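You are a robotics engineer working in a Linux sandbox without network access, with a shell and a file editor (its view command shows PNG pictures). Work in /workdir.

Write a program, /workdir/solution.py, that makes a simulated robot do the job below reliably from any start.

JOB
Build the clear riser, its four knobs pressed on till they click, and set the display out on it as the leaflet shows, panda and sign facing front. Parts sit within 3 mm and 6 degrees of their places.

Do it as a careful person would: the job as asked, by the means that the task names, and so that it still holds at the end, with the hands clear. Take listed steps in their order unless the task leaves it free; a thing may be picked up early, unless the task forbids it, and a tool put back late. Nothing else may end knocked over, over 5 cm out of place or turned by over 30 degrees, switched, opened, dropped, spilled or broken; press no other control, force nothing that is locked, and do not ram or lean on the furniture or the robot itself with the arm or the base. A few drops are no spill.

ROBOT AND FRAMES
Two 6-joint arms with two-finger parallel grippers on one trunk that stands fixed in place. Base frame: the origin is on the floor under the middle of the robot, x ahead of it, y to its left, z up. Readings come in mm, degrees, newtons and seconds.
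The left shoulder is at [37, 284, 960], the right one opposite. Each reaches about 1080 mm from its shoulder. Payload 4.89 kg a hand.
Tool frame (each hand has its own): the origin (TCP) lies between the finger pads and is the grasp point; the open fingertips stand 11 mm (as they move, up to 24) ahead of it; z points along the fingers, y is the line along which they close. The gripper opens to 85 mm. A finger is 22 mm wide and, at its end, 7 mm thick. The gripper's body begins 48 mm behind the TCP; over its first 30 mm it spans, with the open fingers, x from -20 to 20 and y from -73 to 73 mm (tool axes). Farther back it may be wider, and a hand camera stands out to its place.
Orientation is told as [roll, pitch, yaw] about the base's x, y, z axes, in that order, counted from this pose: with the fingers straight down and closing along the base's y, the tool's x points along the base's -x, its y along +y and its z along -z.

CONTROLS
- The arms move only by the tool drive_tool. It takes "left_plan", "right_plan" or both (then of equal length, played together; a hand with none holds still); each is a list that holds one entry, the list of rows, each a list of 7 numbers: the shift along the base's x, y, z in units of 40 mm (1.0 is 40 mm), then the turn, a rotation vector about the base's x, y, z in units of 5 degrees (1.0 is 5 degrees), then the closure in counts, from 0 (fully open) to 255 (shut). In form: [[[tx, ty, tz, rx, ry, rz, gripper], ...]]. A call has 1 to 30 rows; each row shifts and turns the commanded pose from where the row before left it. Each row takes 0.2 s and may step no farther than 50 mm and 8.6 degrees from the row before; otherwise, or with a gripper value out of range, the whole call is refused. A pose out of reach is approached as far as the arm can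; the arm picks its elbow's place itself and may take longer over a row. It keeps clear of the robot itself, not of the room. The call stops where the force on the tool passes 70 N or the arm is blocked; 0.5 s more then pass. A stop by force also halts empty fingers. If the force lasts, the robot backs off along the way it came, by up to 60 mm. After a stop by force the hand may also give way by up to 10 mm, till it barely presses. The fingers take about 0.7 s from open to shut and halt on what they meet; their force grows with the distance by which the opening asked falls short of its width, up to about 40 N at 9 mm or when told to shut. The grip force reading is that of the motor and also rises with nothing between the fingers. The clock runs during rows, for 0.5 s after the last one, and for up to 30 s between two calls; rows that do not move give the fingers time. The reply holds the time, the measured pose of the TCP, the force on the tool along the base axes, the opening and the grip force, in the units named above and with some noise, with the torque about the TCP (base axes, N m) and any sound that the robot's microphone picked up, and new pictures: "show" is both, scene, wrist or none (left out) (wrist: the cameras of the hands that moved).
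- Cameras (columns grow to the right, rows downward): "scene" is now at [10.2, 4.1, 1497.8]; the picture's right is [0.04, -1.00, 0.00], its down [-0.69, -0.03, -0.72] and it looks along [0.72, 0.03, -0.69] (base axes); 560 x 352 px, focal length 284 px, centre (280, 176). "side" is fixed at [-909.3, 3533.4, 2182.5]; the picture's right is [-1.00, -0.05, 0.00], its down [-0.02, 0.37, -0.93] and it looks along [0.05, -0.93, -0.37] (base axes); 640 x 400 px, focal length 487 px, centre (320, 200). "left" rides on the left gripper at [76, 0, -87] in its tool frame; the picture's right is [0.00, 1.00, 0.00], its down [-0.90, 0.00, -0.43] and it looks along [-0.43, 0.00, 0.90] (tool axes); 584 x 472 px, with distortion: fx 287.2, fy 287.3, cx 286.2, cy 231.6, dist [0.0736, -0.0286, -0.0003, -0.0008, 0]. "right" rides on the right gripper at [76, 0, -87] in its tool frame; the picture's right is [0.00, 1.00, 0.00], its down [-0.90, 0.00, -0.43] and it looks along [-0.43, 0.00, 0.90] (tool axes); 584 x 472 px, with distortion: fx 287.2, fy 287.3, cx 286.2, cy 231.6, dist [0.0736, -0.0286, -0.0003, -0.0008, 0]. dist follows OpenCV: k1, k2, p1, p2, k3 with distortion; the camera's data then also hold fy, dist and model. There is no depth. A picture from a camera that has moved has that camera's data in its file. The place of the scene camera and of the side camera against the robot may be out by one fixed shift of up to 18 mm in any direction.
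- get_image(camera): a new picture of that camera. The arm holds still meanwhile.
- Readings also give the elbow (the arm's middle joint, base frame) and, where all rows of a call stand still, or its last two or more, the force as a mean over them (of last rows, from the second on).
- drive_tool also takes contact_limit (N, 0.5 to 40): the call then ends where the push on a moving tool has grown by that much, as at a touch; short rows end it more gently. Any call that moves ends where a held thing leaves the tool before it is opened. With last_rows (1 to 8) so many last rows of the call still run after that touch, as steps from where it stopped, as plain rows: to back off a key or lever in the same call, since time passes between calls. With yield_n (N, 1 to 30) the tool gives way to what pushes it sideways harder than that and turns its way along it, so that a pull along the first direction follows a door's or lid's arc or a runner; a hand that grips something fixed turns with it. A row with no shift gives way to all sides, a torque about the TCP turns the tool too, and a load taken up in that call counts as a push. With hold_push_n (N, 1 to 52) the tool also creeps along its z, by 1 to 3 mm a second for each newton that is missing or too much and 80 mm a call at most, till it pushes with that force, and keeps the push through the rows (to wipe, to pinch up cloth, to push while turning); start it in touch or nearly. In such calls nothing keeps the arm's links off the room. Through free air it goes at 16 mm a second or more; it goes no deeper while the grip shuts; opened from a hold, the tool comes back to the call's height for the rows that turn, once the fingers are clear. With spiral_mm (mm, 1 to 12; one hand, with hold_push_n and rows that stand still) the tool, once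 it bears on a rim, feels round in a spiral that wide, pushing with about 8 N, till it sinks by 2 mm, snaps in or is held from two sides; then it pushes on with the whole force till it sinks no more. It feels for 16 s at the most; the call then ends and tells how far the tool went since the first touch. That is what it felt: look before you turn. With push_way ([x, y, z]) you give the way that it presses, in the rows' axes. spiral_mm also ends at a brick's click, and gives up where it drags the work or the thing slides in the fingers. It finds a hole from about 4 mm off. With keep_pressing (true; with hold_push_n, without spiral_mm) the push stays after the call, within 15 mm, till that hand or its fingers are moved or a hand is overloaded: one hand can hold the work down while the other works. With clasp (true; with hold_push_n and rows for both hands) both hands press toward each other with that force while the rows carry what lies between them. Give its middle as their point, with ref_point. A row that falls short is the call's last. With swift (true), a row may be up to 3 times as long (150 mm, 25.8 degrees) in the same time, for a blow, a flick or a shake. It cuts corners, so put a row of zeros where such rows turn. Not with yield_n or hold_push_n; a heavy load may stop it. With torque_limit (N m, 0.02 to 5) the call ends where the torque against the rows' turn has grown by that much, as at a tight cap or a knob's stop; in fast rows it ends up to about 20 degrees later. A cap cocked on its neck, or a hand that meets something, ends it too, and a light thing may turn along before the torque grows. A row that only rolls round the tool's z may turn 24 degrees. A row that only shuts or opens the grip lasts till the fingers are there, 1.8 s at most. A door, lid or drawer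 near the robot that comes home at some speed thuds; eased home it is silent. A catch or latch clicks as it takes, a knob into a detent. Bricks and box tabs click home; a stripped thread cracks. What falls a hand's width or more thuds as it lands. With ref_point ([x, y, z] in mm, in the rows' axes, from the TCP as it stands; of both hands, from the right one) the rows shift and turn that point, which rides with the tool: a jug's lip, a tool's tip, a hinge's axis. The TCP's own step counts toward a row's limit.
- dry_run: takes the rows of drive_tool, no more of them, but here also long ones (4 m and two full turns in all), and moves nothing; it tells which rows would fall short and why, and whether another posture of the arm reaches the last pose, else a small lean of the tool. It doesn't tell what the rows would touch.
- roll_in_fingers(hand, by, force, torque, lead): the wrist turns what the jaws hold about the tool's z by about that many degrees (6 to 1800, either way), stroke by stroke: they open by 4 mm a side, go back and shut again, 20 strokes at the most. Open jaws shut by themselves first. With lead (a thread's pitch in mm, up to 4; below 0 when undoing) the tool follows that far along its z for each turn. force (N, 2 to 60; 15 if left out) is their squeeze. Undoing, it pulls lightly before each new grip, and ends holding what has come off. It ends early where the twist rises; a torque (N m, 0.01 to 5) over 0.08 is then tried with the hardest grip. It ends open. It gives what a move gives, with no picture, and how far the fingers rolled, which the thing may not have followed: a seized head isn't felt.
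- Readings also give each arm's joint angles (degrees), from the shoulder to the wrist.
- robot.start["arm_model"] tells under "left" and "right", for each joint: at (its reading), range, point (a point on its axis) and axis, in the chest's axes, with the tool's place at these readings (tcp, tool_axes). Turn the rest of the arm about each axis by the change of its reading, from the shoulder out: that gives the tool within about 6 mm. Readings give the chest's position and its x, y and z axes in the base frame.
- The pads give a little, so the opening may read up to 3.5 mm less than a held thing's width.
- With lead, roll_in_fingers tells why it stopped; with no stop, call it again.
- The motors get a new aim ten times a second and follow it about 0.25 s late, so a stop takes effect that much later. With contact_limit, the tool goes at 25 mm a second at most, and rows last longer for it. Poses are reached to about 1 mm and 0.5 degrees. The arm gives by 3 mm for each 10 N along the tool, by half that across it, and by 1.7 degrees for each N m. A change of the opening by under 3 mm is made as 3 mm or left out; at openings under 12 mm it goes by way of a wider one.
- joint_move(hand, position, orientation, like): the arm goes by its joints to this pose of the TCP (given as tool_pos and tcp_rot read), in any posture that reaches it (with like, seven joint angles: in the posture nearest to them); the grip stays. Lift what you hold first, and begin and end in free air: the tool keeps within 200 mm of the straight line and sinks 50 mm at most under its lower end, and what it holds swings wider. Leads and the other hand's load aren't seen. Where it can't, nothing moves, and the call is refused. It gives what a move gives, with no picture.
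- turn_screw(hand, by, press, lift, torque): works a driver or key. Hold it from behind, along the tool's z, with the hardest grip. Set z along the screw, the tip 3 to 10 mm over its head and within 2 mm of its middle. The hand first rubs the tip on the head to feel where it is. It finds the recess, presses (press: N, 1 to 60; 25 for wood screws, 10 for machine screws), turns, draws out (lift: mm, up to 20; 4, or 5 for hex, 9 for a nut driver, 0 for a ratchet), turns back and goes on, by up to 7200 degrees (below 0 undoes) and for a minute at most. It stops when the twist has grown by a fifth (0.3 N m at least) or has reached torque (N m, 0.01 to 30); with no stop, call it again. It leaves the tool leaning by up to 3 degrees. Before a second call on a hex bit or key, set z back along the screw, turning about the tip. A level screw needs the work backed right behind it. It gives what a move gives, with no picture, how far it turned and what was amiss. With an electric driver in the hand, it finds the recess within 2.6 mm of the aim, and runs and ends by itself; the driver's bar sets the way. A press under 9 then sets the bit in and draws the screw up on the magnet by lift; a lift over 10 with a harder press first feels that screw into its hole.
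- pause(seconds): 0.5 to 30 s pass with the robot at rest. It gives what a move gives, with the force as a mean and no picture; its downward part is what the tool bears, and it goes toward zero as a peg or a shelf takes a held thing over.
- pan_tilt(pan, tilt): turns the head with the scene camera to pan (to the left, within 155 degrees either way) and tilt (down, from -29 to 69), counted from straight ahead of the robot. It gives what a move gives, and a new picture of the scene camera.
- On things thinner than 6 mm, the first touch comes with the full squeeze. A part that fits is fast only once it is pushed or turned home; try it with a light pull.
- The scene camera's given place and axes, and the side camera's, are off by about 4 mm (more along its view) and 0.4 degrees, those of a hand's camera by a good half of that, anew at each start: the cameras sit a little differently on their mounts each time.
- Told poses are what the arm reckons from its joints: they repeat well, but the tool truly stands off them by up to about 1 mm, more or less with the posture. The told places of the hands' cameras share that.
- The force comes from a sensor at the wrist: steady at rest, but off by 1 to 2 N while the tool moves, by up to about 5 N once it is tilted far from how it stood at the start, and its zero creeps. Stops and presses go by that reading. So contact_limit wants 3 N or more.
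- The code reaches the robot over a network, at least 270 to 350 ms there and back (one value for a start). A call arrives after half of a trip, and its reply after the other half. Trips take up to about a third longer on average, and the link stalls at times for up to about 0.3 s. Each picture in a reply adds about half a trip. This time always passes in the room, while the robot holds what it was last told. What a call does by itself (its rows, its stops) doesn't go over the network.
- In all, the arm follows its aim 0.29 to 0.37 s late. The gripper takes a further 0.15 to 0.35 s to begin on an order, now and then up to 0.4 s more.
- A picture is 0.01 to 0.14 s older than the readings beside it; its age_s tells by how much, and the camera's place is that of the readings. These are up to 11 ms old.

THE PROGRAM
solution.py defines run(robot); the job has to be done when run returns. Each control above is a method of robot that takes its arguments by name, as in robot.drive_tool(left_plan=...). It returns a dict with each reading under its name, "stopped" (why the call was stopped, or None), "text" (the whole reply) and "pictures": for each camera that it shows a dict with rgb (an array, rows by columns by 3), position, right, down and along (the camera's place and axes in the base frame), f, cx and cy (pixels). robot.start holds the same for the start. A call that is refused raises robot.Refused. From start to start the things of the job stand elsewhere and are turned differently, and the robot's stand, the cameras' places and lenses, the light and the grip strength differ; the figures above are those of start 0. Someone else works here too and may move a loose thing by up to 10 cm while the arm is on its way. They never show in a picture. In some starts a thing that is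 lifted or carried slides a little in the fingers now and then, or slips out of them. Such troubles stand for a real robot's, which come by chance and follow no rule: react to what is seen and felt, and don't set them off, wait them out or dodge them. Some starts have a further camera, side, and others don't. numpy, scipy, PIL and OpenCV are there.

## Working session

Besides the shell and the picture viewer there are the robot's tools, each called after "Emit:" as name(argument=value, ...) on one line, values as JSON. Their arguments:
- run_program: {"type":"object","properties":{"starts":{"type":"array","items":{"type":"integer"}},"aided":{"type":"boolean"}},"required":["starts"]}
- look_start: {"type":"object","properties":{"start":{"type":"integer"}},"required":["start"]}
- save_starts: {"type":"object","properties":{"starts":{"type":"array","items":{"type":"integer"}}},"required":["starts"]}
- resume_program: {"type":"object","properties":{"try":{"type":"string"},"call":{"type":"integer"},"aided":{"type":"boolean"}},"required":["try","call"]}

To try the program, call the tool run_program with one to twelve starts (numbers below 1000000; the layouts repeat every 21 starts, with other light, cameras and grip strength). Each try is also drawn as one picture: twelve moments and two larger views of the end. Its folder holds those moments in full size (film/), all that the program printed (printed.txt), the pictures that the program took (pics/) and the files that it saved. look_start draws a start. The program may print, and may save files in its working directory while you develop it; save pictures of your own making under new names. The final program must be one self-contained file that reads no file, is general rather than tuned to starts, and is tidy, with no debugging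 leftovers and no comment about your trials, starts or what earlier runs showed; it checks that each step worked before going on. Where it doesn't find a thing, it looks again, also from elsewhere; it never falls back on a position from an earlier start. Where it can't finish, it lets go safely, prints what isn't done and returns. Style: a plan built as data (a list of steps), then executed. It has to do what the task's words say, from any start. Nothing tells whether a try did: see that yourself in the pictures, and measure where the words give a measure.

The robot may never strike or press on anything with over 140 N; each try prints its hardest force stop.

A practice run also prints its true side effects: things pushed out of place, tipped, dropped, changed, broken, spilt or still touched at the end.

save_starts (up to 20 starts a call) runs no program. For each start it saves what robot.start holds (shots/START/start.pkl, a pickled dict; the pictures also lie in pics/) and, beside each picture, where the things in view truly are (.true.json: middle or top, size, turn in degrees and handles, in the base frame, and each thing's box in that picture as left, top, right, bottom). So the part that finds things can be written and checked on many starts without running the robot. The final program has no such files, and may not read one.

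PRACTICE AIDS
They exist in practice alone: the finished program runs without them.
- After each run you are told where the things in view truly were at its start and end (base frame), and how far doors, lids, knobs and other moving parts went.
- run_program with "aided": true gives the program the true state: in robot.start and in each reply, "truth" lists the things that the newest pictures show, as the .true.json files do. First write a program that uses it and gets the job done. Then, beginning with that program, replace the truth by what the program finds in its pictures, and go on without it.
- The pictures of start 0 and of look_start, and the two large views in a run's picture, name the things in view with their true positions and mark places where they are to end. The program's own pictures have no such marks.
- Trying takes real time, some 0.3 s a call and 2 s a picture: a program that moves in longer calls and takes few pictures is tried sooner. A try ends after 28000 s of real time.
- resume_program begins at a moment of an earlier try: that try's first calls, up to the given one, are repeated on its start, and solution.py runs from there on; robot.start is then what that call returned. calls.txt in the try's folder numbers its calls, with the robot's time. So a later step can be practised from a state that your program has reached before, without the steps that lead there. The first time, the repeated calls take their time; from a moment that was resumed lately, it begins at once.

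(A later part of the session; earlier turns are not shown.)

```bash
cd /workdir && cat src/g_job.py
```

```text
# ------------------------------------------------------------------------------------- the job

OVERVIEW = {1: [(620, 480, 0), (830, 420, -8), (700, 150, -3)],
            -1: [(720, -450, -3), (830, -200, -8), (620, -80, 0)]}
# Where along the deck the camera looks, from how far, and the tool's yaw and pitch.
CALIBRATION = [(110, 260, -70, 0), (110, 185, -40, 8), (-80, 185, -40, -8), (-80, 260, 20, 0),
               (-80, 185, 70, 8), (110, 185, 70, -8), (110, 260, 130, 0), (20, 200, 140, -12)]
HIGH = TABLE + 170                              # the fingers pass over any loose thing from here
PEGS = ["post", *[f"{colour} tin" for colour in SOCKETS]]     # these can stick in their holes
# Aims at a hole and then, in two rings, around it.
FEELERS = [radius * about(Z, angle)[:3, 0] for radius, count in ((0, 1), (1.4, 6), (2.7, 12))
           for angle in np.arange(count) * 360 / count]


class Job:
    """The robot's skills, and what it knows."""

    def __init__(self, robot):
        self.hands = {1: Hand(robot, "left", 1), -1: Hand(robot, "right", -1)}
        self.scene, self.first_views = Scene(), []
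        self.placed, self.clicked = {}, set()

    # ---- moving about

    def travel(self, hand, goal, gap=25):
        """Bring the hand, with what it holds, over the goal and clear of everything."""
        body = np.vstack([gripper_skin(round(opening)) for opening in (hand.opening, hand.asked)])
        if hand.held:
            load = thing_skin(hand.held.shape)
            body = np.vstack([body, np.c_[apply(inverse(hand.grasp), load[:, :3]), load[:, 3]]])
        carried = self.scene.riders(hand.held) if hand.held else []
        relief = Relief([thing for thing in self.scene.things if thing not in carried])
        path = relief.route(hand.side, hand.tool, goal, body, gap)
        hand.go(path[:2] + path[3::2] + path[-1:], 20 if hand.held else 49)

    def park(self, hand):
        rest = tool_pose((630, 520 * hand.side, 1060), (0, 0, 0))
        if length(place_of(hand.tool) - place_of(rest)) > 10:
            self.travel(hand, rest)

    def use(self, side):
        """The hand of this side, once the other one is out of its way."""
        self.park(self.hands[-side])
        return self.hands[side]

    def view_from(self, hand, pose):
        self.travel(hand, pose)
        return hand.look()

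    def overview(self, side):
        hand = self.use(side)
        return [self.view_from(hand, tool_pose((x, y, 1080), (0, pitch, 0)))
                for x, y, pitch in OVERVIEW[side]]

    def look_around(self, point, distance, pitch, yaws):
        """Views of a point from several sides."""
        busy = [side for side, hand in self.hands.items() if hand.held]
        hand = self.use(busy[0] if busy else 1 if point[1] > 0 else -1)
        if not busy:
            hand.asked = OPEN
        return [self.view_from(hand, vantage(point, distance, (0, pitch, yaw))) for yaw in yaws]

    # ---- finding things

    def survey(self):
        views = self.first_views = []
        for side, hand in self.hands.items():
            views += self.overview(side)
            hand.lens.grey = balance(views[-3:])
        self.scene.sides = ConvexHull(table_outline(views)).equations
        self.scene.things = [Thing(kind, frame(), lost=True) for kind in INVENTORY]
        for thing in self.scene.things:
            thing.lost = not self.scene.discover(thing, views)

    def list_parts(self):
        """Add the posts, which stand in their rack, and the sign, which stands in its holder."""
        rack, holder = self.scene.one("rack"), self.scene.one("sign in holder")
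        front = 0 if holder.pose[0, 1] > 0 else 180
        self.scene.things += [Thing("sign", holder.pose @ level(0, 0, 6, front), holder, 12)]
        self.scene.things += [Thing("post", rack.pose @ level(x, y, 5), rack, 13)
                              for x, y in RACK_HOLES]

    def lookouts(self, last):
        """Ever more views in which to search, each with how far from the last place to do so."""
        if self.scene.inland(last) > -50:
            yield self.look_around(last, 330, -5, (-60, 0, 60)), 220
        yield self.overview(1) + self.overview(-1), np.inf
        for y, x in product((-420, -140, 140, 420), (700, 950)):
            yield self.look_around(np.array([x, y, TABLE]), 330, -10, (-100, 100)), np.inf
        while not any(hand.held for hand in self.hands.values()) and self.tow(last):
            yield self.look_around(last, 330, -5, (-60, 0, 60)), 220

    def search(self, thing):
        """Look for a lost thing: on the seats that it may still be on, around where it was,
        and then all over the table."""
        before, last, mistaken = thing.pose, thing.centre * (1, 1, 0) + TABLE * Z, []
        for hand in self.hands.values():
            if hand.tool[2, 3] < HIGH:
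                self.travel(hand, raised(hand.tool, HIGH - hand.tool[2, 3]))
        for seat in thing.seats:
            near = length(place_of(seat.pose)[:2] - last[:2]) < 100
            if near and (seat.rim or thing.kind not in PORTABLE or thing.kind in FLOORS):
                seat.receive(thing)
                if self.inspect(thing):
                    return
        for views, within in self.lookouts(last):
            for _ in range(3):
                if not self.scene.discover(thing, views, thing.shape.rests, last, within, mistaken):
                    break
                mistaken.append(thing.centre)
                if self.examine(thing):
                    thing.turn_toward(before)
                    return
        raise Failure(f"the {thing.kind} is nowhere to be seen")

    def inspect(self, thing):
        """Whether close views show the thing on its seat, or aslant in the mouth of it."""
        views = self.look_around(thing.centre, 190 + thing.shape.radius / 2, -15, (-50, 50))
        if thing.on:
            self.see(thing.on, *views)
        if not self.sits(thing, views) and thing.kind in PEGS:
            thing.lost = not self.scene.stuck(thing, views)
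        return not thing.lost

    def examine(self, thing):
        """Whether close views from all round show the thing; they tell how it rests."""
        thing.lost = False
        stance = (170, 0) if thing.kind == "post" else (min(130 + 2 * thing.shape.radius, 330), -18)
        views = self.look_around(thing.centre, *stance, (-120, -40, 40, 120))
        built = self.scene.one("deck").on is thing      # then too little of its colour shows
        thing.lost = not (self.scene.confirm if built else self.scene.identify)(thing, views)
        return not thing.lost

    def sits(self, thing, views):
        """Whether the views show the thing on the seat that it was given."""
        seat = thing.pose
        thing.lost = not self.scene.confirm(thing, views)
        if thing.rim and thing.kind != "deck":
            thing.pose = seat
        return not thing.lost

    def see(self, thing, *views):
        """Update the pose of a thing that should be in the views."""
        if not self.scene.confirm(thing, views):
            thing.lose()
            raise Setback(f"the {thing.kind} is not where it was")

    def glance(self, hand, thing):
        """Update the pose of what is under the hand, from higher up if too little of it shows."""
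        here, view = hand.tool, hand.look()
        if not [self.scene.confirm(body, [view]) for body in thing.stack][-1]:
            view = self.view_from(hand, raised(here, 110))
            self.see(thing.stack[-1], view)
            self.travel(hand, here, 16)
        return view

    def look_about(self, point):
        """Check that the things on the table around a point still stand where they did."""
        views = self.look_around(point, 330, -5, (-60, 0, 60))
        for thing in self.scene.without():
            near = not (thing.on or thing.measured) and length(thing.centre - point) < 170
            if near and not self.scene.confirm(thing, views):
                thing.lose()

    def look_at_ends(self, thing, hand):
        ends = apply(thing.pose, [(-110, 20, 20), (110, 20, 20)])
        return [self.view_from(hand, vantage(end, 270, (0, -5, 0))) for end in ends]

    def measure(self, side=1):
        """Fix the pose of the plinth, along with all that is set in it."""
        plinth = self.scene.one("plinth")
        views = self.look_at_ends(self.scene.one("deck") if self.scene.one("deck").on else plinth,
                                  self.use(side))
        self.see(plinth, *views)
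        plinth.measured = True
        return views

    def calibrate(self, side):
        deck, hand = self.scene.one("deck"), self.use(side)
        middle = deck.centre * (1, 1, 0) + TABLE * Z
        poses = [vantage(middle + side * along * Y, far, (0, pitch, -side * yaw))
                 for along, far, yaw, pitch in CALIBRATION]
        views = [self.view_from(hand, pose) for pose in poses]
        self.scene.sharpen(deck, views, (12, 8, 5))
        if calibrate(deck, views, self.scene.without(deck)) < 1000:
            hand.lens.error = np.zeros(7)
            deck.lose()
            raise Setback("the pictures of the deck disagree")

    def review(self):
        """Go over the first pictures again, now that the cameras are known better."""
        for view in self.first_views:
            view.correct()
        for thing in self.scene.without(self.scene.one("deck")):
            if thing.on is None:
                self.scene.confirm(thing, self.first_views)

    # ---- taking, carrying and setting down

    def plan(self, thing, goal, start=None):
        """The best move of a thing to the goal, from where it is or from another pose."""
        others = self.scene.without(*self.scene.riders(thing))
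        if start is not None:
            thing = Thing(thing.kind, start)
        hollow = thing.kind == "plinth"     # the fingers reach into its sockets
        before = Relief(others + self.scene.riders(thing)[hollow:])
        return choose_move(thing, goal, before, Relief(others), handles(thing.kind, thing.rest))

    def take(self, thing, move):
        hand = self.use(move.side)
        hand.asked, planned = move.opening, thing.pose
        self.travel(hand, planned @ move.grasp)
        seen = thing.stack[-1]
        if seen.kind != "post":             # a lying post hardly shows from here
            self.glance(hand, thing)
        if not close(thing.pose, planned, 12):
            raise Setback(f"the {thing.kind} has moved")
        grip = thing.pose @ move.grasp
        thing.misses += 1
        if hand.lower(grip, limit=6) > 2.5:
            self.look_about(thing.centre)
            thing.lose()
            raise Setback(f"the fingers met something above the {thing.kind}")
        hand.move_fingers(move.handle.width - move.handle.squeeze)
        if abs(hand.opening - move.handle.width) > min(move.handle.squeeze - 1.3, 3.5):
            hand.move_fingers(move.opening)
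            self.travel(hand, hand.tool)
            thing.lose()
            raise Setback(f"the fingers did not close on the {thing.kind} as they should")
        miss = inverse(grip) @ hand.tool
        hand.grasp = move.grasp @ frame(place_of(miss) * (1, 0, 1))
        hand.held, hand.handle, hand.tries = thing, move.handle, 0
        if seen.kind == "sign in holder":
            seen.kind = "holder"
        thing.seats = [thing.seat]
        thing.attach(None)
        thing.rim, thing.measured, thing.misses = 0, False, 0
        return hand

    def release(self, hand):
        hand.held, width = None, hand.opening
        hand.move_fingers(width + hand.handle.gap)
        if hand.opening < width + 2.5:
            hand.move_fingers(width + hand.handle.gap + 4)
        self.travel(hand, hand.tool)

    def insert(self, hand, goal, rim):
        """Lower the held thing into its hole or onto its peg, feeling round for it if need be."""
        def height():
            return hand.tool[2, 3] - (goal @ hand.grasp)[2, 3]

        def sink(offset):
            hand.lower(frame(offset) @ goal @ hand.grasp, rim + 8)
            if height() > 3 and hand.press(8) < 5 and height() > 1:     # it is on its way in
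                hand.lower(raised(hand.tool, -height()), rim)
            return height() < 3

        if sink(FEELERS[0]):
            return
        # It has missed, or it has slid down in the fingers: a touch beside the seat tells which.
        hand.rise(rim + 6)
        beside = frame(6 * hand.tool[:3, 1] + rim * Z) @ goal
        slid = max(hand.lower(beside @ hand.grasp, 45), 0)
        hand.grasp = raised(hand.grasp, slid)
        for offset in FEELERS:
            hand.rise(max(rim - height(), 0) + 5)
            if sink(offset):
                return
        raise Setback(f"the {hand.held.kind} does not go down into its place")

    def set_down(self, hand, seat):
        """Bring the held thing to the seat, let go of it there and look at it."""
        thing = self.use(hand.side).held
        if seat.rim or not close(thing.pose, seat.pose, 8):     # else it is only slid into place
            self.travel(hand, seat.pose @ hand.grasp, np.clip(hand.slack() + 5, 18, 52))
            if thing.kind == "deck":
                best_fit(thing, raised(thing.pose, [0, -6, -12, -18]), [hand.look()], [])
                hand.grasp = inverse(thing.pose) @ hand.tool
            elif seat.base:
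                self.glance(hand, seat.base)
        hand.clicked = False
        if seat.rim:
            self.insert(hand, seat.pose, seat.rim)
        else:
            hand.lower(raised(seat.pose @ hand.grasp, hand.handle.hover), 10)
        if hand.clicked:
            self.clicked.add(thing)
        seat.receive(thing)
        self.release(hand)
        if not self.check(hand, thing):
            raise Setback(f"the {thing.kind} is not where it was put")

    def check(self, hand, thing):
        """Whether a thing that the hand has just let go of is where it should be."""
        if thing.on is None:
            return self.examine(thing)
        if thing.kind == "deck":
            seat, views = thing.seat, self.look_at_ends(thing, hand)
            thing.lost = not best_fit(thing, raised(thing.pose, [0, 6, 12]), views, [])
            if seat.holds(thing):
                seat.receive(thing)
        elif thing.kind == "sign":
            view = self.view_from(hand, vantage(thing.centre, 190, (0, -20, 0)))
            if self.sits(thing, [view]):
                read_sign(thing, view)
        else:
            self.sits(thing, [self.glance(hand, thing.on)])
        return not thing.lost

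    def deliver(self, hand):
        """Set the held thing down: on its goal or, after two tries, back where it came from;
        failing that too, on whatever is under it."""
        thing, choice = hand.held, hand.tries // 2
        hand.tries += 1
        if choice < len(thing.seats):
            self.set_down(hand, thing.seats[choice])
            return
        height = apply(thing.pose, thing.shape.points)[:, 2].min() - TABLE
        hand.lower(raised(hand.tool, -height))
        self.release(hand)
        thing.lost = True

    def carry(self, thing, move, seat):
        hand = self.take(thing, move)
        thing.seats.insert(0, Seat(seat.base, seat.place @ move.spin, seat.rim))
        self.deliver(hand)

    def transfer(self, thing, seat):
        """Move the thing to the seat if that can be done at once, else to a spot on the way.
        A thing that has fallen over is first stood up, if it can stand."""
        fallen = thing.rest != "upright" and thing.shape.rests[0] == "upright"
        if thing.kind == "sign" and thing.pose[2, 1] > 0.5:     # face down, it goes in backwards
            seat = Seat(seat.base, seat.place @ about(Z, 180), seat.rim)
        move = None if fallen else self.plan(thing, seat.pose)
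        if move and thing.kind == "deck":
            self.measure(move.side)
        if move:
            self.carry(thing, move, seat)
        elif not self.relay(thing, None if fallen else seat.pose):
            self.clear_around(thing)

    def relay(self, thing, goal=None, reserved=()):
        """Carry the thing to a free spot on the table, if there is one from which it can get to
        the goal or, without one, onto its feet. Tells whether there was."""
        near = thing.centre if goal is None else place_of(goal)
        spots = list(islice(self.scene.free_spots(thing, near, reserved), 10))
        rests = [rest for rest in thing.shape.rests if rest in ("upright", *LYING)]
        for rest, spot, yaw in product(rests[:1] if thing.rest == "upright" else rests,
                                       spots, (-90, 0, 90, 180)):
            seat = Seat(None, level(*spot, yaw) @ thing.shape.resting(rest))
            move = self.plan(thing, seat.pose)
            goals = level(*spot, [-90, 0, 90, 180]) if goal is None else [goal]
            if move and any(self.plan(thing, onward, seat.pose) for onward in goals):
                self.carry(thing, move, seat)
                return True
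        return False

    # ---- making room

    def clear(self, blockers, room):
        """Carry one of the blockers out of the room that a thing needs; tells whether it could."""
        return any(self.relay(blocker, reserved=room) for blocker in blockers)

    def clear_around(self, thing):
        """Make room for the fingers: move the nearest loose thing, the riser, or this thing."""
        gaps = {other: length(other.centre - thing.centre) - other.shape.radius - thing.shape.radius
                for other in self.scene.without(thing) if other.loose}
        near = [other for other in sorted(gaps, key=gaps.get) if gaps[other] < 45]
        around = level(*grid((-50, 50), (-50, 50), 0)) @ thing.pose
        if self.clear(near, [Thing(thing.kind, pose) for pose in around]):
            return
        if thing.on is None and self.tow(thing.centre):
            return
        way = self.scene.way_out(thing)
        if way is None:
            raise Failure(f"there is no way to get at the {thing.kind}")
        self.draw(thing, 18 * way)
        self.examine(thing)

    def tow(self, point):
        """If the point is close behind the riser, do the next thing toward sliding that forward:
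        take out a tin from beside its handle, or slide it. Tells whether anything was done."""
        plinth = self.scene.one("plinth")
        aside, behind, _ = apply(inverse(plinth.pose), [point])[0]
        spare = self.scene.inland(place_of(plinth.pose) * X) - 120
        if not (self.scene.one("deck").on and spare > 30 and abs(aside) < 290 and 0 < behind < 250):
            return False
        goals = plinth.pose @ level(0, [-spare], 0)
        tins = [tin for tin in map(self.scene.one, ("orange tin", "blue tin")) if tin.on is plinth]
        if tins:
            return self.clear(tins, [Thing("plinth", goals[0])])
        self.slide(plinth, goals, np.zeros(1))
        self.measure()
        return True

    def draw(self, thing, shift):
        hand = self.touch(thing)
        hand.drag(shift)
        thing.pose = frame(shift) @ thing.pose
        self.travel(hand, hand.tool)

    def touch(self, thing):
        """Set the shut fingertips of a hand on top of the thing."""
        relief = Relief(self.scene.without(thing))
        move = choose_move(thing, thing.pose, relief, relief, [top_of(thing.kind, thing.rest)])
        if move is None:
            raise Failure(f"there is no way to reach the {thing.kind}")
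        hand = self.use(move.side)
        hand.asked, hand.clicked = 0, False
        self.travel(hand, thing.pose @ move.grasp)
        if thing.rim:
            self.glance(hand, thing.on)
        if abs(hand.lower(raised(thing.pose @ move.grasp, -8), 16) - 8) > (4 if thing.rim else 7.5):
            thing.lose()
            raise Setback(f"the fingertips do not bear on the {thing.kind}")
        return hand

    def slide(self, thing, goals, costs):
        """Drag the thing over the table to the cheapest goal, or clear one thing from its way."""
        share = np.linspace(0, 1, 25)
        index, bulge_x, bulge_y = grid(range(len(goals)), (0, -40, 40), (0, -50, 50, -100, 100))
        places = np.linspace(place_of(thing.pose), place_of(goals[index]), 25, axis=1)
        places += np.c_[bulge_x, bulge_y, 0 * index][:, None] * np.sin(np.pi * share)[:, None]
        yaws = yaw_of(thing.pose) + np.outer(wrap(yaw_of(goals[index]) - yaw_of(thing.pose)), share)
        paths = frame(places) @ about(Z, yaws)
        others, blocked = self.scene.in_the_way(thing, paths[:, 2:], 7)
        movable = np.array([other.loose for other in others])
        cost = costs[index] + np.hypot(bulge_x, bulge_y) / 60 + blocked @ np.where(movable, 3, 100)
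        cost += 0.7 * self.scene.in_the_way(thing, paths[:, -1:], 25)[1].sum(1)
        best = cost.argmin()
        path, blockers = paths[best], list(compress(others, blocked[best] & movable))
        if blocked[best].any():
            room = [Thing(thing.kind, pose) for pose in path[::3]]
            if (blocked[best] & ~movable).any() or not self.clear(blockers, room):
                raise Failure(f"there is no room to slide the {thing.kind}")
            return
        move = self.plan(thing, path[-1])
        if move is None:
            raise Failure(f"there is no way to take the {thing.kind}")
        hand = self.take(thing, move)
        thing.seats = []
        drift = place_of(thing.pose) - place_of(path[0])
        hand.go(frame(np.outer(1 - share, drift))[1:] @ path[1:] @ hand.grasp, 12)
        self.release(hand)
        thing.pose = level(*thing.pose[:2, 3], TABLE, yaw_of(thing.pose))
        self.see(thing, self.view_from(hand, raised(hand.tool, 70)))

    # ---- the steps; those that return False have done a part of their work and are called again

    def park_deck(self):
        deck = self.scene.one("deck")
        yaw = -90 if deck.pose[0, 1] > 0 else 90
        spare = self.scene.inland(place_of(deck.pose) * X) - (30 if yaw < 0 else 42)
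        if abs(spare) < 6 and abs(yaw_of(deck.pose) - yaw) < 2.5:
            return True
        sideways = np.arange(-60, 61, 20)
        self.slide(deck, level(deck.pose[0, 3] - spare, deck.pose[1, 3] + sideways, TABLE, yaw),
                   abs(sideways) / 40)
        return False

    def draw_plinth(self):
        plinth, deck = self.scene.one("plinth"), self.scene.one("deck")
        x = deck.pose[0, 3] + (182 if deck.pose[0, 1] > 0 else 165)
        ys = np.arange(-60, 141, 10)
        self.slide(plinth, level(x, ys, TABLE, -90), ((ys - 55) / 55) ** 2)
        return bool(abs(plinth.pose[0, 3] - x) < 10 and abs(yaw_of(plinth.pose) + 90) < 5)

    def look_ahead(self, steps):
        """Bring forward any part that those set up before it would keep the hands from."""
        standing = [self.scene.one(kind) for kind in ("plinth", "rack", "leaflet")]
        now = Relief(standing)
        for kind, base, place, _ in (step.details for step in steps):
            then = Relief(standing)
            for thing in self.scene.all(kind):
                if thing.loose and grasp_cost(thing, then) > grasp_cost(thing, now) + 12:
                    if not self.relay(thing, reserved=[thing, *standing]):
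                        self.clear_around(thing)
                    return False
            under = next(thing for thing in standing if thing.kind == base)
            standing.append(Thing(kind, under.pose @ level(*place)))
        return True

    def put(self, kind, base, place, rim):
        seat = Seat(self.scene.one(base), level(*place), rim)
        taken = [thing for key, thing in self.placed.items() if key != (kind, place)]
        thing = min((thing for thing in self.scene.all(kind) if thing not in taken),
                    key=lambda thing: length(thing.centre - place_of(seat.pose)))
        if seat.holds(thing):
            self.placed[kind, place], thing.measured = thing, True
            return True
        miss = place_of(seat.pose) - place_of(thing.pose)
        if thing.on is seat.base and thing.rest == "upright" and kind == "truffle":
            thing.misses += 1           # the dish leaves no room to take hold of it again
            self.draw(thing, miss)
            self.inspect(thing)
        else:
            self.transfer(thing, seat)
        return False

    def press_knob(self, kind, base, place, rim):
        if not self.put(kind, base, place, rim):
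            return False
        knob = self.placed[kind, place]
        if knob in self.clicked:
            return True
        hand = self.touch(knob)
        for force in (20, 35, 50):
            reached = hand.press(force, 2)
            if hand.clicked:
                break
        self.travel(hand, hand.tool)
        if not hand.clicked and reached < 46:
            raise Setback("the knob has not clicked")
        return True

    def check_posts(self, steps):
        """Look at the posts again, for a jolt may unseat one, and put right any that need it."""
        if not all(self.inspect(post) for post in self.scene.all("post")):
            raise Setback("a post has left its hole")
        return all(step.action(self, *step.details) for step in steps)

    def look_over(self, steps):
        """Look at everything on the deck again, and go through these steps once more."""
        views = self.measure(1 if self.hands[1].tool[1, 3] < 400 else -1)
        for thing in self.scene.riders(self.scene.one("deck"))[1:]:
            self.see(thing, *views)
        return all(step.action(self, *step.details) for step in steps)

    def finish(self):
        for hand in self.hands.values():
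            self.park(hand)

    # ---- keeping at it

    def recover(self):
        """Find again what is lost, and set down what is still held."""
        for thing in self.scene.things:
            if thing.lost:
                self.search(thing)
        for hand in self.hands.values():
            if hand.held:
                self.deliver(hand)

    def attempt(self, step):
        for _ in range(20):
            try:
                self.recover()
                if step.action(self, *step.details) is not False:
                    return
            except Setback as setback:
                print(f"{step.title}: {setback}; trying again")
        raise Failure("too many attempts")

    def give_up(self):
        """Put back what is held and move the hands clear."""
        for hand in self.hands.values():
            hand.tries = max(hand.tries, 2)
            while hand.held and hand.tries < 8:
                with suppress(Setback, Failure):
                    self.deliver(hand)
        with suppress(Setback, Failure):
            self.finish()


@dataclass(frozen=True)
class Step:
    title: str
    action: object
    details: tuple = ()


def put(title, kind, base, at, height, rim=0):
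    return Step(title, Job.put, (kind, base, (*at, height), rim))


POST_FOOT = 7
LOOSE_KNOB = POST_FOOT + SHOULDER + DECK_TOP + 1.4
POSTS = [put(f"stand post {n} in the plinth", "post", "plinth", at, POST_FOOT, rim=13)
         for n, at in enumerate(POST_HOLES, 1)]
FRONT_ROW = [
    put("stand the sign in its slot", "sign", "plinth", SLOT, PLINTH_TOP, rim=12),
    *[put(f"set the {colour} tin in its socket", f"{colour} tin", "plinth", at, 6, rim=14)
      for colour, at in SOCKETS.items()],
]
DECK = put("lay the deck on the posts", "deck", "plinth", (0, 35.5), POST_FOOT + SHOULDER, rim=15)
KNOBS = [put(f"set knob {n} on its post", "knob", "plinth", at, LOOSE_KNOB, rim=8.5)
         for n, at in enumerate(POST_HOLES, 1)]
DISPLAY = [
    *[put(f"set the {kind} on its mark", kind, "deck", MARKS[kind], DECK_TOP)
      for kind in ("green tub", "red tub", "dish", "panda")],
    *[put(f"lay truffle {n} in the dish", "truffle", "dish", (0, y), DISH_FLOOR)
      for n, y in enumerate((0, 29, -29), 1)],
]
PLAN = [
    Step("find the parts", Job.survey),
    Step("count the posts and the sign", Job.list_parts),
    Step("calibrate the right camera", Job.calibrate, (-1,)),
    Step("calibrate the left camera", Job.calibrate, (1,)),
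    Step("place the parts more exactly", Job.review),
    Step("slide the deck to the table's edge", Job.park_deck),
    Step("draw the plinth within reach", Job.draw_plinth),
    Step("bring forward what the riser would shut off", Job.look_ahead,
         (POSTS + FRONT_ROW + [DECK] + KNOBS + DISPLAY,)),
    Step("measure the plinth", Job.measure),
    *POSTS,
    *FRONT_ROW,
    Step("check that the posts stand straight", Job.check_posts, (POSTS,)),
    DECK,
    *KNOBS,
    *[Step(f"press knob {n} till it clicks", Job.press_knob, step.details)
      for n, step in enumerate(KNOBS, 1)],
    Step("measure the riser", Job.measure),
    *DISPLAY,
    Step("look the display over", Job.look_over, (FRONT_ROW + DISPLAY,)),
    Step("move the hands clear", Job.finish),
]


def run(robot):
    job = Job(robot)
    for index, step in enumerate(PLAN):
        try:
            job.attempt(step)
        except Failure as failure:
            job.give_up()
            print(f"Stopped: {failure}. Not done:", "; ".join(step.title for step in PLAN[index:]))
            return
    print("The riser is built and the display is set out.")
```

```bash
cd /workdir && cat sh.py && sed -n 1,5p runs/051_start148/log.txt | cut -c1-200 && awk '$1>440 && $1<900' runs/051_start148/log.txt | cut -c1-190 | head -150
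```

```text
from tv import *
a=sys.argv[1:]; marks='-n' not in a; a=[x for x in a if x!='-n']
S=shots(a[0],*map(int,a[1:])); sheet(S,min(len(S),3 if len(S)!=4 else 2),marks=marks)
   0.0 STEP find the parts call 0
   3.2   #1 r 11 d [ 110.6 -309.1    7.6] g 0  -> [630.0, -520.1, 1059.6] F [0.5, -0.3, 0.3] w 85.2 0.1 
   6.6   #2 l 12 d [ 225.5 -127.3   90.4] g 0  -> [619.5, 479.8, 1079.5] F [0.0, 0.3, 0.0] w 85.2 0.1 
   6.6   look p001_overview_l 
  10.1   #4 l 9 d [210.5 -59.8   0.5] g 0  -> [830.3, 419.8, 1080.6] F [0.5, 0.2, -0.1] w 85.2 0.0 
 441.0   #168 r 2 d [0.  0.  1.3] g 255  -> [742.7, -67.3, 820.3] F [1.8, -1.6, 5.3] w 4.0 25.0 
 442.4   #169 r 2 d [0.  0.  0.8] g 255  -> [742.6, -67.3, 820.3] F [2.0, -1.4, 5.2] w 4.0 25.0 
 443.9   #170 r 2 d [0.  0.  0.8] g 255  -> [742.9, -67.4, 820.2] F [0.6, 0.2, 3.2] w 4.0 25.1 
 445.3   #171 r 2 d [0.  0.  5.3] g 255  -> [742.2, -67.5, 823.6] F [0.6, -1.0, -0.4] w 4.0 25.7 
 446.7   #172 r 2 d [-0.8 -1.   0. ] g 255  -> [741.8, -68.6, 823.8] F [1.2, -1.1, -0.3] w 4.0 25.5 
 448.9   #173 r 13 d [ -0.4   0.1 -17.3] g 255 {'contact_limit': 4} -> [741.1, -68.4, 820.6] F [1.2, -0.1, 0.5] w 4.0 25.1 stopped in row 7: TOUCH
 450.9   #174 r 5 d [0. 0. 0.] g 255 {'hold_push_n': 8} -> [741.4, -68.2, 820.1] F [1.1, -1.9, 7.6] w 4.0 24.6 
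 452.3   #175 r 2 d [0.  0.  1.4] g 255  -> [741.4, -68.0, 820.2] F [0.3, -1.5, 4.7] w 4.0 24.9 
 453.7   #176 r 2 d [0.  0.  5.3] g 255  -> [741.3, -68.5, 822.9] F [1.2, -0.6, -0.5] w 4.0 25.2 
 455.1   #177 r 2 d [-0.6 -1.2  0. ] g 255  -> [740.5, -69.6, 823.0] F [1.1, -0.5, -0.4] w 4.0 25.1 
 457.1   #178 r 12 d [  0.2  -0.1 -16.5] g 255 {'contact_limit': 4} -> [740.5, -69.5, 820.4] F [0.6, -0.6, 0.9] w 4.0 25.0 stopped in row 6: TOUCH
 459.2   #179 r 5 d [0. 0. 0.] g 255 {'hold_push_n': 8} -> [741.0, -69.6, 820.1] F [-0.8, -0.4, 7.1] w 4.0 25.4 
 460.7   #180 r 2 d [0.  0.  1.3] g 255  -> [741.3, -69.5, 819.9] F [-0.6, -1.4, 6.1] w 4.0 24.8 
 462.1   #181 r 2 d [0. 0. 1.] g 255  -> [740.9, -69.8, 819.9] F [0.9, 0.9, 3.7] w 4.0 24.8 
 463.5   #182 r 2 d [0.  0.  5.6] g 255  -> [740.8, -70.2, 823.7] F [0.5, 0.0, -1.1] w 4.0 25.4 
 465.0   #183 r 2 d [ 0.6 -0.7  0. ] g 255  -> [740.8, -71.1, 823.8] F [0.7, -0.4, -0.7] w 4.0 24.8 
 467.4   #184 r 13 d [  0.6   0.2 -17.3] g 255 {'contact_limit': 4} -> [741.9, -70.4, 820.2] F [0.8, -0.4, -0.1] w 4.0 24.4 stopped in row 7: TOUCH
 469.5   #185 r 5 d [0. 0. 0.] g 255 {'hold_push_n': 8} -> [742.4, -70.4, 819.5] F [-0.8, -1.7, 7.2] w 4.0 25.0 
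 470.9   #186 r 2 d [0.  0.  1.3] g 255  -> [741.9, -70.1, 819.6] F [0.1, -1.5, 6.1] w 4.0 24.7 
 472.4   #187 r 2 d [0. 0. 1.] g 255  -> [742.1, -70.3, 819.5] F [0.1, 0.9, 3.7] w 4.0 25.1 
 473.8   #188 r 2 d [0. 0. 6.] g 255  -> [742.3, -70.4, 823.7] F [0.7, -0.8, -1.4] w 4.0 24.7 
 475.3   #189 r 2 d [ 0.5 -0.5  0. ] g 255  -> [742.3, -71.3, 823.7] F [0.7, -0.5, -0.7] w 4.0 25.1 
 477.6   #190 r 13 d [  0.5   0.4 -17.2] g 255 {'contact_limit': 4} -> [743.3, -70.6, 820.3] F [1.1, -0.4, 0.9] w 4.0 25.3 stopped in row 7: TOUCH
 479.7   #191 r 5 d [0. 0. 0.] g 255 {'hold_push_n': 8} -> [743.6, -70.6, 819.9] F [0.0, -1.7, 7.0] w 4.0 25.4 
 481.2   #192 r 2 d [0.  0.  1.2] g 255  -> [743.7, -70.4, 819.9] F [0.1, -1.3, 6.0] w 4.0 24.6 
 482.6   #193 r 2 d [0. 0. 1.] g 255  -> [743.4, -70.5, 820.0] F [0.4, -0.6, 4.5] w 4.0 25.4 
 484.1   #194 r 2 d [0.  0.  5.5] g 255  -> [743.0, -70.3, 822.7] F [0.6, -0.5, -0.3] w 4.0 25.0 
 485.6   #195 r 2 d [1.8 0.6 0. ] g 255  -> [744.9, -70.2, 823.0] F [1.3, -0.1, -0.5] w 4.0 24.4 
 487.6   #196 r 12 d [ -0.1   0.5 -16.5] g 255 {'contact_limit': 4} -> [744.5, -69.1, 820.0] F [0.0, -0.2, 0.5] w 4.0 25.3 stopped in row 6: TOUCH
 489.6   #197 r 5 d [0. 0. 0.] g 255 {'hold_push_n': 8} -> [744.9, -69.2, 819.5] F [-0.7, -1.7, 8.2] w 4.0 24.8 
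 491.1   #198 r 2 d [0.  0.  1.5] g 255  -> [744.9, -69.0, 819.6] F [-0.1, -0.8, 5.3] w 4.0 24.5 
 492.6   #199 r 2 d [0.  0.  0.8] g 255  -> [744.9, -69.4, 819.6] F [0.8, 0.6, 3.3] w 4.0 24.7 
 494.0   #200 r 2 d [0.  0.  5.9] g 255  -> [744.7, -69.5, 824.8] F [0.7, -0.3, -0.8] w 4.0 25.3 
 495.4   #201 r 2 d [-0.2  1.1  0. ] g 255  -> [744.7, -68.6, 824.6] F [0.7, -0.6, -1.0] w 4.0 25.0 
 497.9   #202 r 14 d [ -0.2   0.2 -18.1] g 255 {'contact_limit': 4} -> [743.9, -67.9, 820.0] F [0.3, -0.2, -0.1] w 4.0 24.9 stopped in row 8: TOUCH
 500.0   #203 r 5 d [0. 0. 0.] g 255 {'hold_push_n': 8} -> [744.6, -68.3, 819.0] F [-0.9, -1.6, 7.0] w 4.0 25.1 
 501.5   #204 r 2 d [0.  0.  1.2] g 255  -> [745.0, -68.0, 819.0] F [-0.4, -0.1, 5.5] w 4.0 24.8 
 503.0   #205 r 2 d [0.  0.  0.9] g 255  -> [744.8, -67.9, 819.1] F [0.6, 0.1, 3.5] w 4.0 25.2 
 504.4   #206 r 2 d [0.  0.  6.4] g 255  -> [744.0, -68.0, 823.4] F [0.6, 0.0, -0.8] w 4.0 25.2 
 505.8   #207 r 2 d [-0.5  0.6  0. ] g 255  -> [743.9, -68.0, 823.5] F [1.1, -0.4, -0.9] w 4.0 25.0 
 508.2   #208 r 13 d [ -0.4   0.6 -17. ] g 255 {'contact_limit': 4} -> [742.9, -67.0, 819.4] F [0.7, -0.6, 0.6] w 4.0 25.3 stopped in row 7: TOUCH
 510.2   #209 r 5 d [0. 0. 0.] g 255 {'hold_push_n': 8} -> [743.4, -67.1, 819.0] F [-0.8, -1.4, 7.3] w 4.0 24.6 
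 511.6   #210 r 2 d [0.  0.  1.3] g 255  -> [743.4, -66.9, 819.0] F [-0.7, -1.4, 6.0] w 4.0 24.7 
 513.0   #211 r 2 d [0. 0. 1.] g 255  -> [743.4, -66.7, 819.1] F [0.0, -1.0, 4.5] w 4.0 25.1 
 514.5   #212 r 2 d [0.  0.  6.4] g 255  -> [743.4, -66.5, 823.0] F [1.1, -0.5, -0.9] w 4.0 25.2 
 515.9   #213 r 2 d [-1.3 -0.5  0. ] g 255  -> [742.6, -67.6, 823.0] F [0.4, 0.1, -0.7] w 4.0 25.3 
 518.2   #214 r 12 d [ -0.5   0.6 -16.5] g 255 {'contact_limit': 4} -> [741.3, -66.6, 819.3] F [0.9, -0.6, 0.8] w 4.0 25.0 stopped in row 7: TOUCH
 520.3   #215 r 5 d [0. 0. 0.] g 255 {'hold_push_n': 8} -> [742.3, -66.7, 819.1] F [-1.5, -1.7, 7.9] w 4.0 24.9 
 521.7   #216 r 2 d [0.  0.  1.5] g 255  -> [742.0, -66.4, 819.4] F [2.0, -0.2, 3.8] w 4.0 24.9 
 523.1   #217 r 2 d [0.  0.  6.1] g 255  -> [741.7, -67.3, 822.5] F [0.9, -0.3, -0.3] w 4.0 25.2 
 524.5   #218 r 2 d [-0.9 -0.1  0. ] g 255  -> [740.9, -67.4, 822.5] F [0.8, -0.1, -0.6] w 4.0 25.1 
 526.8   #219 r 12 d [ -0.1   0.  -16. ] g 255 {'contact_limit': 4} -> [741.0, -67.4, 818.9] F [0.8, 0.0, 0.6] w 4.0 25.1 stopped in row 7: TOUCH
 528.8   #220 r 5 d [0. 0. 0.] g 255 {'hold_push_n': 8} -> [741.0, -67.4, 818.6] F [1.1, -1.5, 7.7] w 4.0 25.2 
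 530.1   #221 r 2 d [0.  0.  1.4] g 255  -> [741.1, -67.2, 818.7] F [0.6, -0.7, 3.8] w 4.0 24.7 
 531.5   #222 r 2 d [0.  0.  6.8] g 255  -> [739.9, -67.1, 822.6] F [0.8, -0.2, -1.0] w 4.0 24.8 
 533.0   #223 r 2 d [-0.1 -1.3  0. ] g 255  -> [740.3, -67.8, 822.8] F [1.0, -0.2, 0.2] w 4.0 24.9 
 535.3   #224 r 12 d [ -0.5  -0.6 -16.3] g 255 {'contact_limit': 4} -> [740.5, -68.9, 819.1] F [0.7, -0.3, 1.1] w 4.0 24.4 stopped in row 7: TOUCH
 537.3   #225 r 5 d [0. 0. 0.] g 255 {'hold_push_n': 8} -> [740.6, -68.7, 818.9] F [0.8, -0.4, 7.1] w 4.0 24.9 
 538.7   #226 r 2 d [0.  0.  1.3] g 255  -> [740.7, -68.5, 818.9] F [0.5, -0.2, 4.3] w 4.0 25.1 
 540.2   #227 r 2 d [0.  0.  6.6] g 255  -> [739.5, -68.6, 822.7] F [0.3, -0.4, -0.9] w 4.0 24.4 
 541.6   #228 r 2 d [-0.1 -1.1  0. ] g 255  -> [739.7, -69.9, 822.5] F [0.9, -0.1, -1.3] w 4.0 24.7 
 543.8   #229 r 12 d [ -0.3   0.2 -16. ] g 255 {'contact_limit': 4} -> [739.7, -69.6, 819.1] F [1.1, -0.4, 0.4] w 4.0 25.4 stopped in row 7: TOUCH
 545.9   #230 r 5 d [0. 0. 0.] g 255 {'hold_push_n': 8} -> [739.7, -69.4, 818.8] F [0.9, -1.8, 7.4] w 4.0 25.3 
 547.3   #231 r 2 d [0.  0.  1.4] g 255  -> [739.5, -69.3, 818.8] F [0.9, -1.2, 5.5] w 4.0 24.9 
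 548.8   #232 r 2 d [0.  0.  0.9] g 255  -> [739.8, -69.4, 818.8] F [-0.2, 0.7, 3.8] w 4.0 24.9 
 550.2   #233 r 2 d [0.  0.  6.7] g 255  -> [738.8, -69.6, 823.9] F [1.0, -0.8, -0.6] w 4.0 24.6 
 551.8   #234 r 2 d [ 1.  -1.5  0. ] g 255  -> [740.5, -71.8, 823.5] F [0.6, -0.2, -0.4] w 4.0 25.1 
 554.3   #235 r 13 d [ -0.7   0.7 -17. ] g 255 {'contact_limit': 4} -> [740.1, -70.9, 818.7] F [0.3, -0.4, 0.8] w 4.0 25.0 stopped in row 8: TOUCH
 556.4   #236 r 5 d [0. 0. 0.] g 255 {'hold_push_n': 8} -> [740.0, -70.5, 818.6] F [0.0, -0.4, 7.0] w 4.0 25.1 
 557.9   #237 r 2 d [0.  0.  1.2] g 255  -> [740.4, -70.1, 818.6] F [1.2, 0.3, 4.8] w 4.0 25.1 
 559.3   #238 r 2 d [0.  0.  6.9] g 255  -> [739.6, -70.1, 822.4] F [0.7, -0.7, -0.8] w 4.0 24.8 
 560.8   #239 r 2 d [ 1.2 -2.   0. ] g 255  -> [740.7, -72.2, 822.5] F [1.4, -0.1, 0.0] w 4.0 25.1 
 563.1   #240 r 12 d [  0.1   0.1 -16. ] g 255 {'contact_limit': 4} -> [741.1, -72.3, 818.5] F [1.8, -1.0, 0.5] w 4.0 24.8 stopped in row 7: TOUCH
 565.1   #241 r 5 d [0. 0. 0.] g 255 {'hold_push_n': 8} -> [741.4, -72.1, 818.5] F [-0.8, -1.7, 7.9] w 4.0 25.5 
 566.4   #242 r 2 d [0.  0.  1.5] g 255  -> [741.5, -71.8, 818.6] F [0.0, -0.3, 3.8] w 4.0 25.3 
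 567.9   #243 r 2 d [0.  0.  6.9] g 255  -> [740.9, -72.6, 822.5] F [0.8, -0.5, -1.4] w 4.0 24.5 
 569.2   #244 r 2 d [1.2 0.2 0. ] g 255  -> [742.0, -72.6, 822.4] F [0.5, -0.6, -0.4] w 4.0 24.9 
 571.5   #245 r 12 d [  0.1   0.2 -15.9] g 255 {'contact_limit': 4} -> [742.3, -72.4, 818.4] F [1.3, -1.0, 1.2] w 4.0 24.1 stopped in row 7: TOUCH
 573.6   #246 r 5 d [0. 0. 0.] g 255 {'hold_push_n': 8} -> [742.6, -72.5, 818.1] F [-0.4, -1.7, 7.5] w 4.0 24.9 
 575.0   #247 r 2 d [0.  0.  1.4] g 255  -> [742.7, -72.3, 818.2] F [0.0, -0.9, 4.4] w 4.0 25.3 
 576.4   #248 r 2 d [0.  0.  7.3] g 255  -> [742.3, -72.1, 822.9] F [1.2, -0.2, -1.0] w 4.0 25.1 
 577.8   #249 r 2 d [1.2 0.  0. ] g 255  -> [743.2, -72.1, 822.5] F [1.0, -0.2, -0.8] w 4.0 24.6 
 580.1   #250 r 12 d [  0.3   0.  -16. ] g 255 {'contact_limit': 4} -> [743.5, -71.8, 818.6] F [0.6, 0.1, 0.5] w 4.0 24.4 stopped in row 7: TOUCH
 582.2   #251 r 5 d [0. 0. 0.] g 255 {'hold_push_n': 8} -> [744.1, -72.0, 817.9] F [-0.6, -2.6, 7.4] w 4.0 25.1 
 583.6   #252 r 2 d [0.  0.  1.4] g 255  -> [744.2, -71.7, 818.0] F [1.4, -0.9, 6.3] w 4.0 24.7 
 585.0   #253 r 2 d [0.  0.  1.1] g 255  -> [744.3, -71.9, 818.0] F [0.8, 0.8, 4.2] w 4.0 25.0 
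 586.4   #254 r 2 d [0.  0.  7.5] g 255  -> [743.7, -72.3, 823.5] F [1.0, -0.4, -0.3] w 4.0 25.0 
 587.8   #255 r 2 d [0.8 1.2 0. ] g 255  -> [744.5, -71.1, 823.5] F [1.1, -0.8, -0.7] w 4.0 25.0 
 590.3   #256 r 13 d [ -0.   0. -17.] g 255 {'contact_limit': 4} -> [744.7, -70.9, 818.3] F [1.2, -0.7, 0.8] w 4.0 25.0 stopped in row 8: TOUCH
 592.5   #257 r 5 d [0. 0. 0.] g 255 {'hold_push_n': 8} -> [744.9, -70.9, 818.0] F [-0.7, -1.7, 7.6] w 4.0 25.1 
 594.1   #258 r 2 d [0.  0.  1.4] g 255  -> [744.9, -70.8, 818.0] F [-0.4, -0.4, 6.1] w 4.0 25.2 
 595.6   #259 r 2 d [0. 0. 1.] g 255  -> [744.9, -70.7, 818.1] F [0.1, -0.6, 4.2] w 4.0 24.6 
 595.6 PRINT stand the sign in its slot: the sign does not go down into its place; trying again
 597.9   #260 r 6 d [-2.8  1.  43.7] g 255  -> [741.8, -70.0, 860.0] F [1.1, -0.3, -0.8] w 4.0 25.7 
 597.9   look p043_set_down_r held err [-0.3 -6.1 -2.5] yaw 0.0 tilt 0.2/0
 597.9   confirm plinth True n 216 share 0.62 like 0.55 [802.2  39.9 740. ] -90.2 err [-0.9 -1.1  0. ] yaw -0.2 tilt 0.0/0
 600.2   #262 r 2 d [0.1 0.1 0. ] g 255  -> [741.9, -70.0, 859.9] F [1.0, -0.5, -0.7] w 4.0 25.1 
 604.7   #263 r 22 d [  0.    0.1 -53.4] g 255 {'contact_limit': 4} -> [742.1, -70.0, 818.4] F [0.7, -0.6, 1.1] w 4.0 25.1 stopped in row 17: TOUCH
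 606.7   #264 r 5 d [0. 0. 0.] g 255 {'hold_push_n': 8} -> [742.2, -69.7, 818.2] F [1.6, -1.0, 6.5] w 4.0 25.2 
 608.2   #265 r 2 d [0.  0.  1.1] g 255  -> [742.2, -69.5, 818.2] F [0.5, -0.7, 4.9] w 4.0 24.9 
 609.6   #266 r 2 d [ 0.  0. 18.] g 255  -> [742.2, -70.0, 833.6] F [1.3, -0.4, -1.0] w 4.0 24.9 
 611.1   #267 r 2 d [-6.3  0.2  0. ] g 255  -> [735.6, -70.1, 833.6] F [1.6, -0.4, -0.4] w 4.0 25.2 
 614.5   #268 r 12 d [  0.3   0.3 -15.1] g 255 {'contact_limit': 4} -> [735.9, -69.6, 818.7] F [0.8, -0.7, 1.9] w 4.0 24.9 
 616.1   #269 r 2 d [0.  0.  6.8] g 255  -> [735.7, -69.4, 824.7] F [0.8, -0.2, -0.5] w 4.0 24.9 
 617.5   #270 r 2 d [ 6.2 -0.5  0. ] g 255  -> [742.0, -69.8, 824.6] F [0.6, 0.0, -0.2] w 4.0 24.9 
 620.4   #271 r 14 d [ -0.1  -0.1 -18.1] g 255 {'contact_limit': 4} -> [742.1, -69.6, 818.0] F [0.6, -0.3, 0.0] w 4.0 25.0 stopped in row 10: TOUCH
 622.5   #272 r 5 d [0. 0. 0.] g 255 {'hold_push_n': 8} -> [742.5, -69.5, 817.9] F [-1.1, -2.0, 7.4] w 4.0 25.0 
 623.9   #273 r 2 d [0.  0.  1.4] g 255  -> [742.7, -69.3, 817.9] F [-0.7, -1.0, 5.6] w 4.0 25.3 
 625.3   #274 r 2 d [0.  0.  0.9] g 255  -> [742.5, -69.5, 817.9] F [0.0, -0.5, 3.5] w 4.0 25.1 
 626.6   #275 r 2 d [0.  0.  7.6] g 255  -> [742.4, -70.0, 822.8] F [1.3, -0.3, -0.9] w 4.0 25.2 
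 628.0   #276 r 2 d [0.9 0.1 0. ] g 255  -> [743.3, -69.8, 823.0] F [1.4, -0.1, -0.7] w 4.0 25.1 
 630.5   #277 r 12 d [  0.   -0.1 -16.5] g 255 {'contact_limit': 4} -> [743.3, -69.8, 818.0] F [1.8, -0.6, -0.1] w 4.0 25.2 stopped in row 8: TOUCH
 632.5   #278 r 5 d [0. 0. 0.] g 255 {'hold_push_n': 8} -> [743.6, -69.8, 817.5] F [0.4, -0.9, 7.1] w 4.0 24.7 
 634.0   #279 r 2 d [0.  0.  1.3] g 255  -> [743.6, -69.7, 817.6] F [1.1, -1.0, 5.4] w 4.0 24.9 
 635.4   #280 r 2 d [0.  0.  0.9] g 255  -> [743.4, -69.6, 817.7] F [1.7, -0.4, 3.6] w 4.0 24.9 
 636.8   #281 r 2 d [0.  0.  7.8] g 255  -> [742.5, -69.7, 822.7] F [1.1, -0.8, -0.8] w 4.0 25.5 
 638.3   #282 r 2 d [0.1 1.  0. ] g 255  -> [742.6, -68.6, 822.9] F [0.5, -0.9, -0.3] w 4.0 24.5 
 640.8   #283 r 12 d [  0.   -0.1 -16.4] g 255 {'contact_limit': 4} -> [743.2, -68.7, 818.6] F [1.1, -0.6, 0.9] w 4.0 24.8 stopped in row 8: TOUCH
 642.8   #284 r 5 d [0. 0. 0.] g 255 {'hold_push_n': 8} -> [743.4, -68.8, 818.3] F [-0.2, -2.0, 7.7] w 4.0 24.6 
 644.4   #285 r 2 d [0.  0.  1.4] g 255  -> [743.4, -68.6, 818.3] F [0.0, -1.4, 7.0] w 4.0 24.6 
 645.9   #286 r 2 d [0.  0.  1.2] g 255  -> [743.4, -68.7, 818.2] F [0.6, 0.8, 4.7] w 4.0 24.7 
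 647.2   #287 r 2 d [0.  0.  7.3] g 255  -> [743.4, -69.1, 823.7] F [0.5, -0.2, -1.3] w 4.0 24.5 
 648.6   #288 r 2 d [-2.2  0.4  0. ] g 255  -> [741.2, -69.0, 823.5] F [0.6, -0.4, -0.8] w 4.0 24.8 
 651.4   #289 r 13 d [  0.    0.3 -17. ] g 255 {'contact_limit': 4} -> [741.4, -68.2, 817.9] F [1.1, -0.3, 0.4] w 4.0 25.3 stopped in row 9: TOUCH
 653.5   #290 r 5 d [0. 0. 0.] g 255 {'hold_push_n': 8} -> [741.3, -68.3, 817.7] F [0.7, -1.0, 6.8] w 4.0 25.0 
 654.9   #291 r 2 d [0.  0.  1.2] g 255  -> [741.5, -68.1, 817.7] F [2.6, -0.4, 4.9] w 4.0 25.1 
 656.3   #292 r 2 d [0.  0.  7.8] g 255  -> [740.5, -68.3, 822.0] F [0.7, -0.6, -0.8] w 4.0 25.2 
 657.8   #293 r 2 d [ 0.  -1.6  0. ] g 255  -> [740.6, -70.5, 822.4] F [-0.3, 0.0, -0.2] w 4.0 25.3 
 660.1   #294 r 12 d [ -0.1   0.6 -15.9] g 255 {'contact_limit': 4} -> [740.6, -69.2, 818.9] F [0.8, -0.8, -0.5] w 4.0 25.4 stopped in row 7: TOUCH
 662.1   #295 r 5 d [0. 0. 0.] g 255 {'hold_push_n': 8} -> [741.0, -68.9, 818.6] F [-1.1, -1.3, 7.3] w 4.0 24.9 
 663.5   #296 r 2 d [0.  0.  1.3] g 255  -> [741.1, -69.0, 818.6] F [-1.0, -0.4, 5.4] w 4.0 24.8 
 665.0   #297 r 2 d [0.  0.  0.9] g 255  -> [741.1, -69.1, 818.7] F [-0.7, -0.5, 3.6] w 4.0 25.0 
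 666.5   #298 r 2 d [0.  0.  6.8] g 255  -> [740.9, -69.0, 823.5] F [0.8, -0.1, -1.2] w 4.0 25.0 
 667.9   #299 r 2 d [ 0.3 -2.1  0. ] g 255  -> [741.1, -71.2, 823.7] F [0.4, -0.5, -1.2] w 4.0 24.8 
 670.3   #300 r 13 d [  0.1   0.1 -17.2] g 255 {'contact_limit': 4} -> [741.0, -71.4, 818.4] F [1.0, -0.1, 0.3] w 4.0 25.7 stopped in row 7: TOUCH
 672.3   #301 r 5 d [0. 0. 0.] g 255 {'hold_push_n': 8} -> [741.5, -70.9, 818.1] F [0.1, -1.4, 6.4] w 4.0 24.7 
 673.9   #302 r 2 d [0.  0.  1.1] g 255  -> [741.5, -70.6, 818.1] F [1.4, 0.0, 4.9] w 4.0 25.1 
 675.4   #303 r 2 d [0.  0.  7.4] g 255  -> [741.6, -71.8, 821.8] F [0.9, -0.6, -1.1] w 4.0 25.2 
 676.8   #304 r 2 d [1.  0.7 0. ] g 255  -> [742.3, -70.7, 821.9] F [1.3, -1.1, 0.1] w 4.0 24.8 
 679.2   #305 r 12 d [  0.3  -0.4 -15.4] g 255 {'contact_limit': 4} -> [742.3, -71.3, 818.0] F [0.8, -0.5, 0.5] w 4.0 25.1 stopped in row 7: TOUCH
 681.2   #306 r 5 d [0. 0. 0.] g 255 {'hold_push_n': 8} -> [743.0, -70.9, 817.6] F [-1.2, -1.9, 7.4] w 4.0 25.4 
 682.6   #307 r 2 d [0.  0.  1.4] g 255  -> [742.9, -70.8, 817.7] F [1.4, -0.9, 5.4] w 4.0 25.3 
 684.0   #308 r 2 d [0.  0.  0.9] g 255  -> [743.1, -70.6, 817.7] F [0.6, -0.5, 4.2] w 4.0 24.8 
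 685.6   #309 r 2 d [0.  0.  7.8] g 255  -> [742.3, -70.9, 823.5] F [0.9, -0.2, -1.3] w 4.0 25.1 
 687.1   #310 r 2 d [2.3 1.  0. ] g 255  -> [744.1, -69.6, 823.7] F [0.3, -0.2, -0.8] w 4.0 25.1 
 689.6   #311 r 13 d [  0.5  -0.3 -17.2] g 255 {'contact_limit': 4} -> [744.9, -70.8, 818.0] F [1.0, -0.4, 0.2] w 4.0 25.6 stopped in row 8: TOUCH
 691.6   #312 r 5 d [0. 0. 0.] g 255 {'hold_push_n': 8} -> [744.9, -70.9, 817.8] F [-1.0, -1.7, 7.9] w 4.0 24.8 
 693.2   #313 r 2 d [0.  0.  1.5] g 255  -> [744.8, -70.9, 817.7] F [0.0, -1.4, 4.4] w 4.0 25.0 
 694.6   #314 r 2 d [0.  0.  7.8] g 255  -> [745.0, -70.6, 823.4] F [1.2, 0.5, -0.6] w 4.0 24.9 
 696.1   #315 r 2 d [-0.7  2.1  0. ] g 255  -> [744.8, -68.7, 823.8] F [0.7, -0.4, -0.7] w 4.0 25.2 
```

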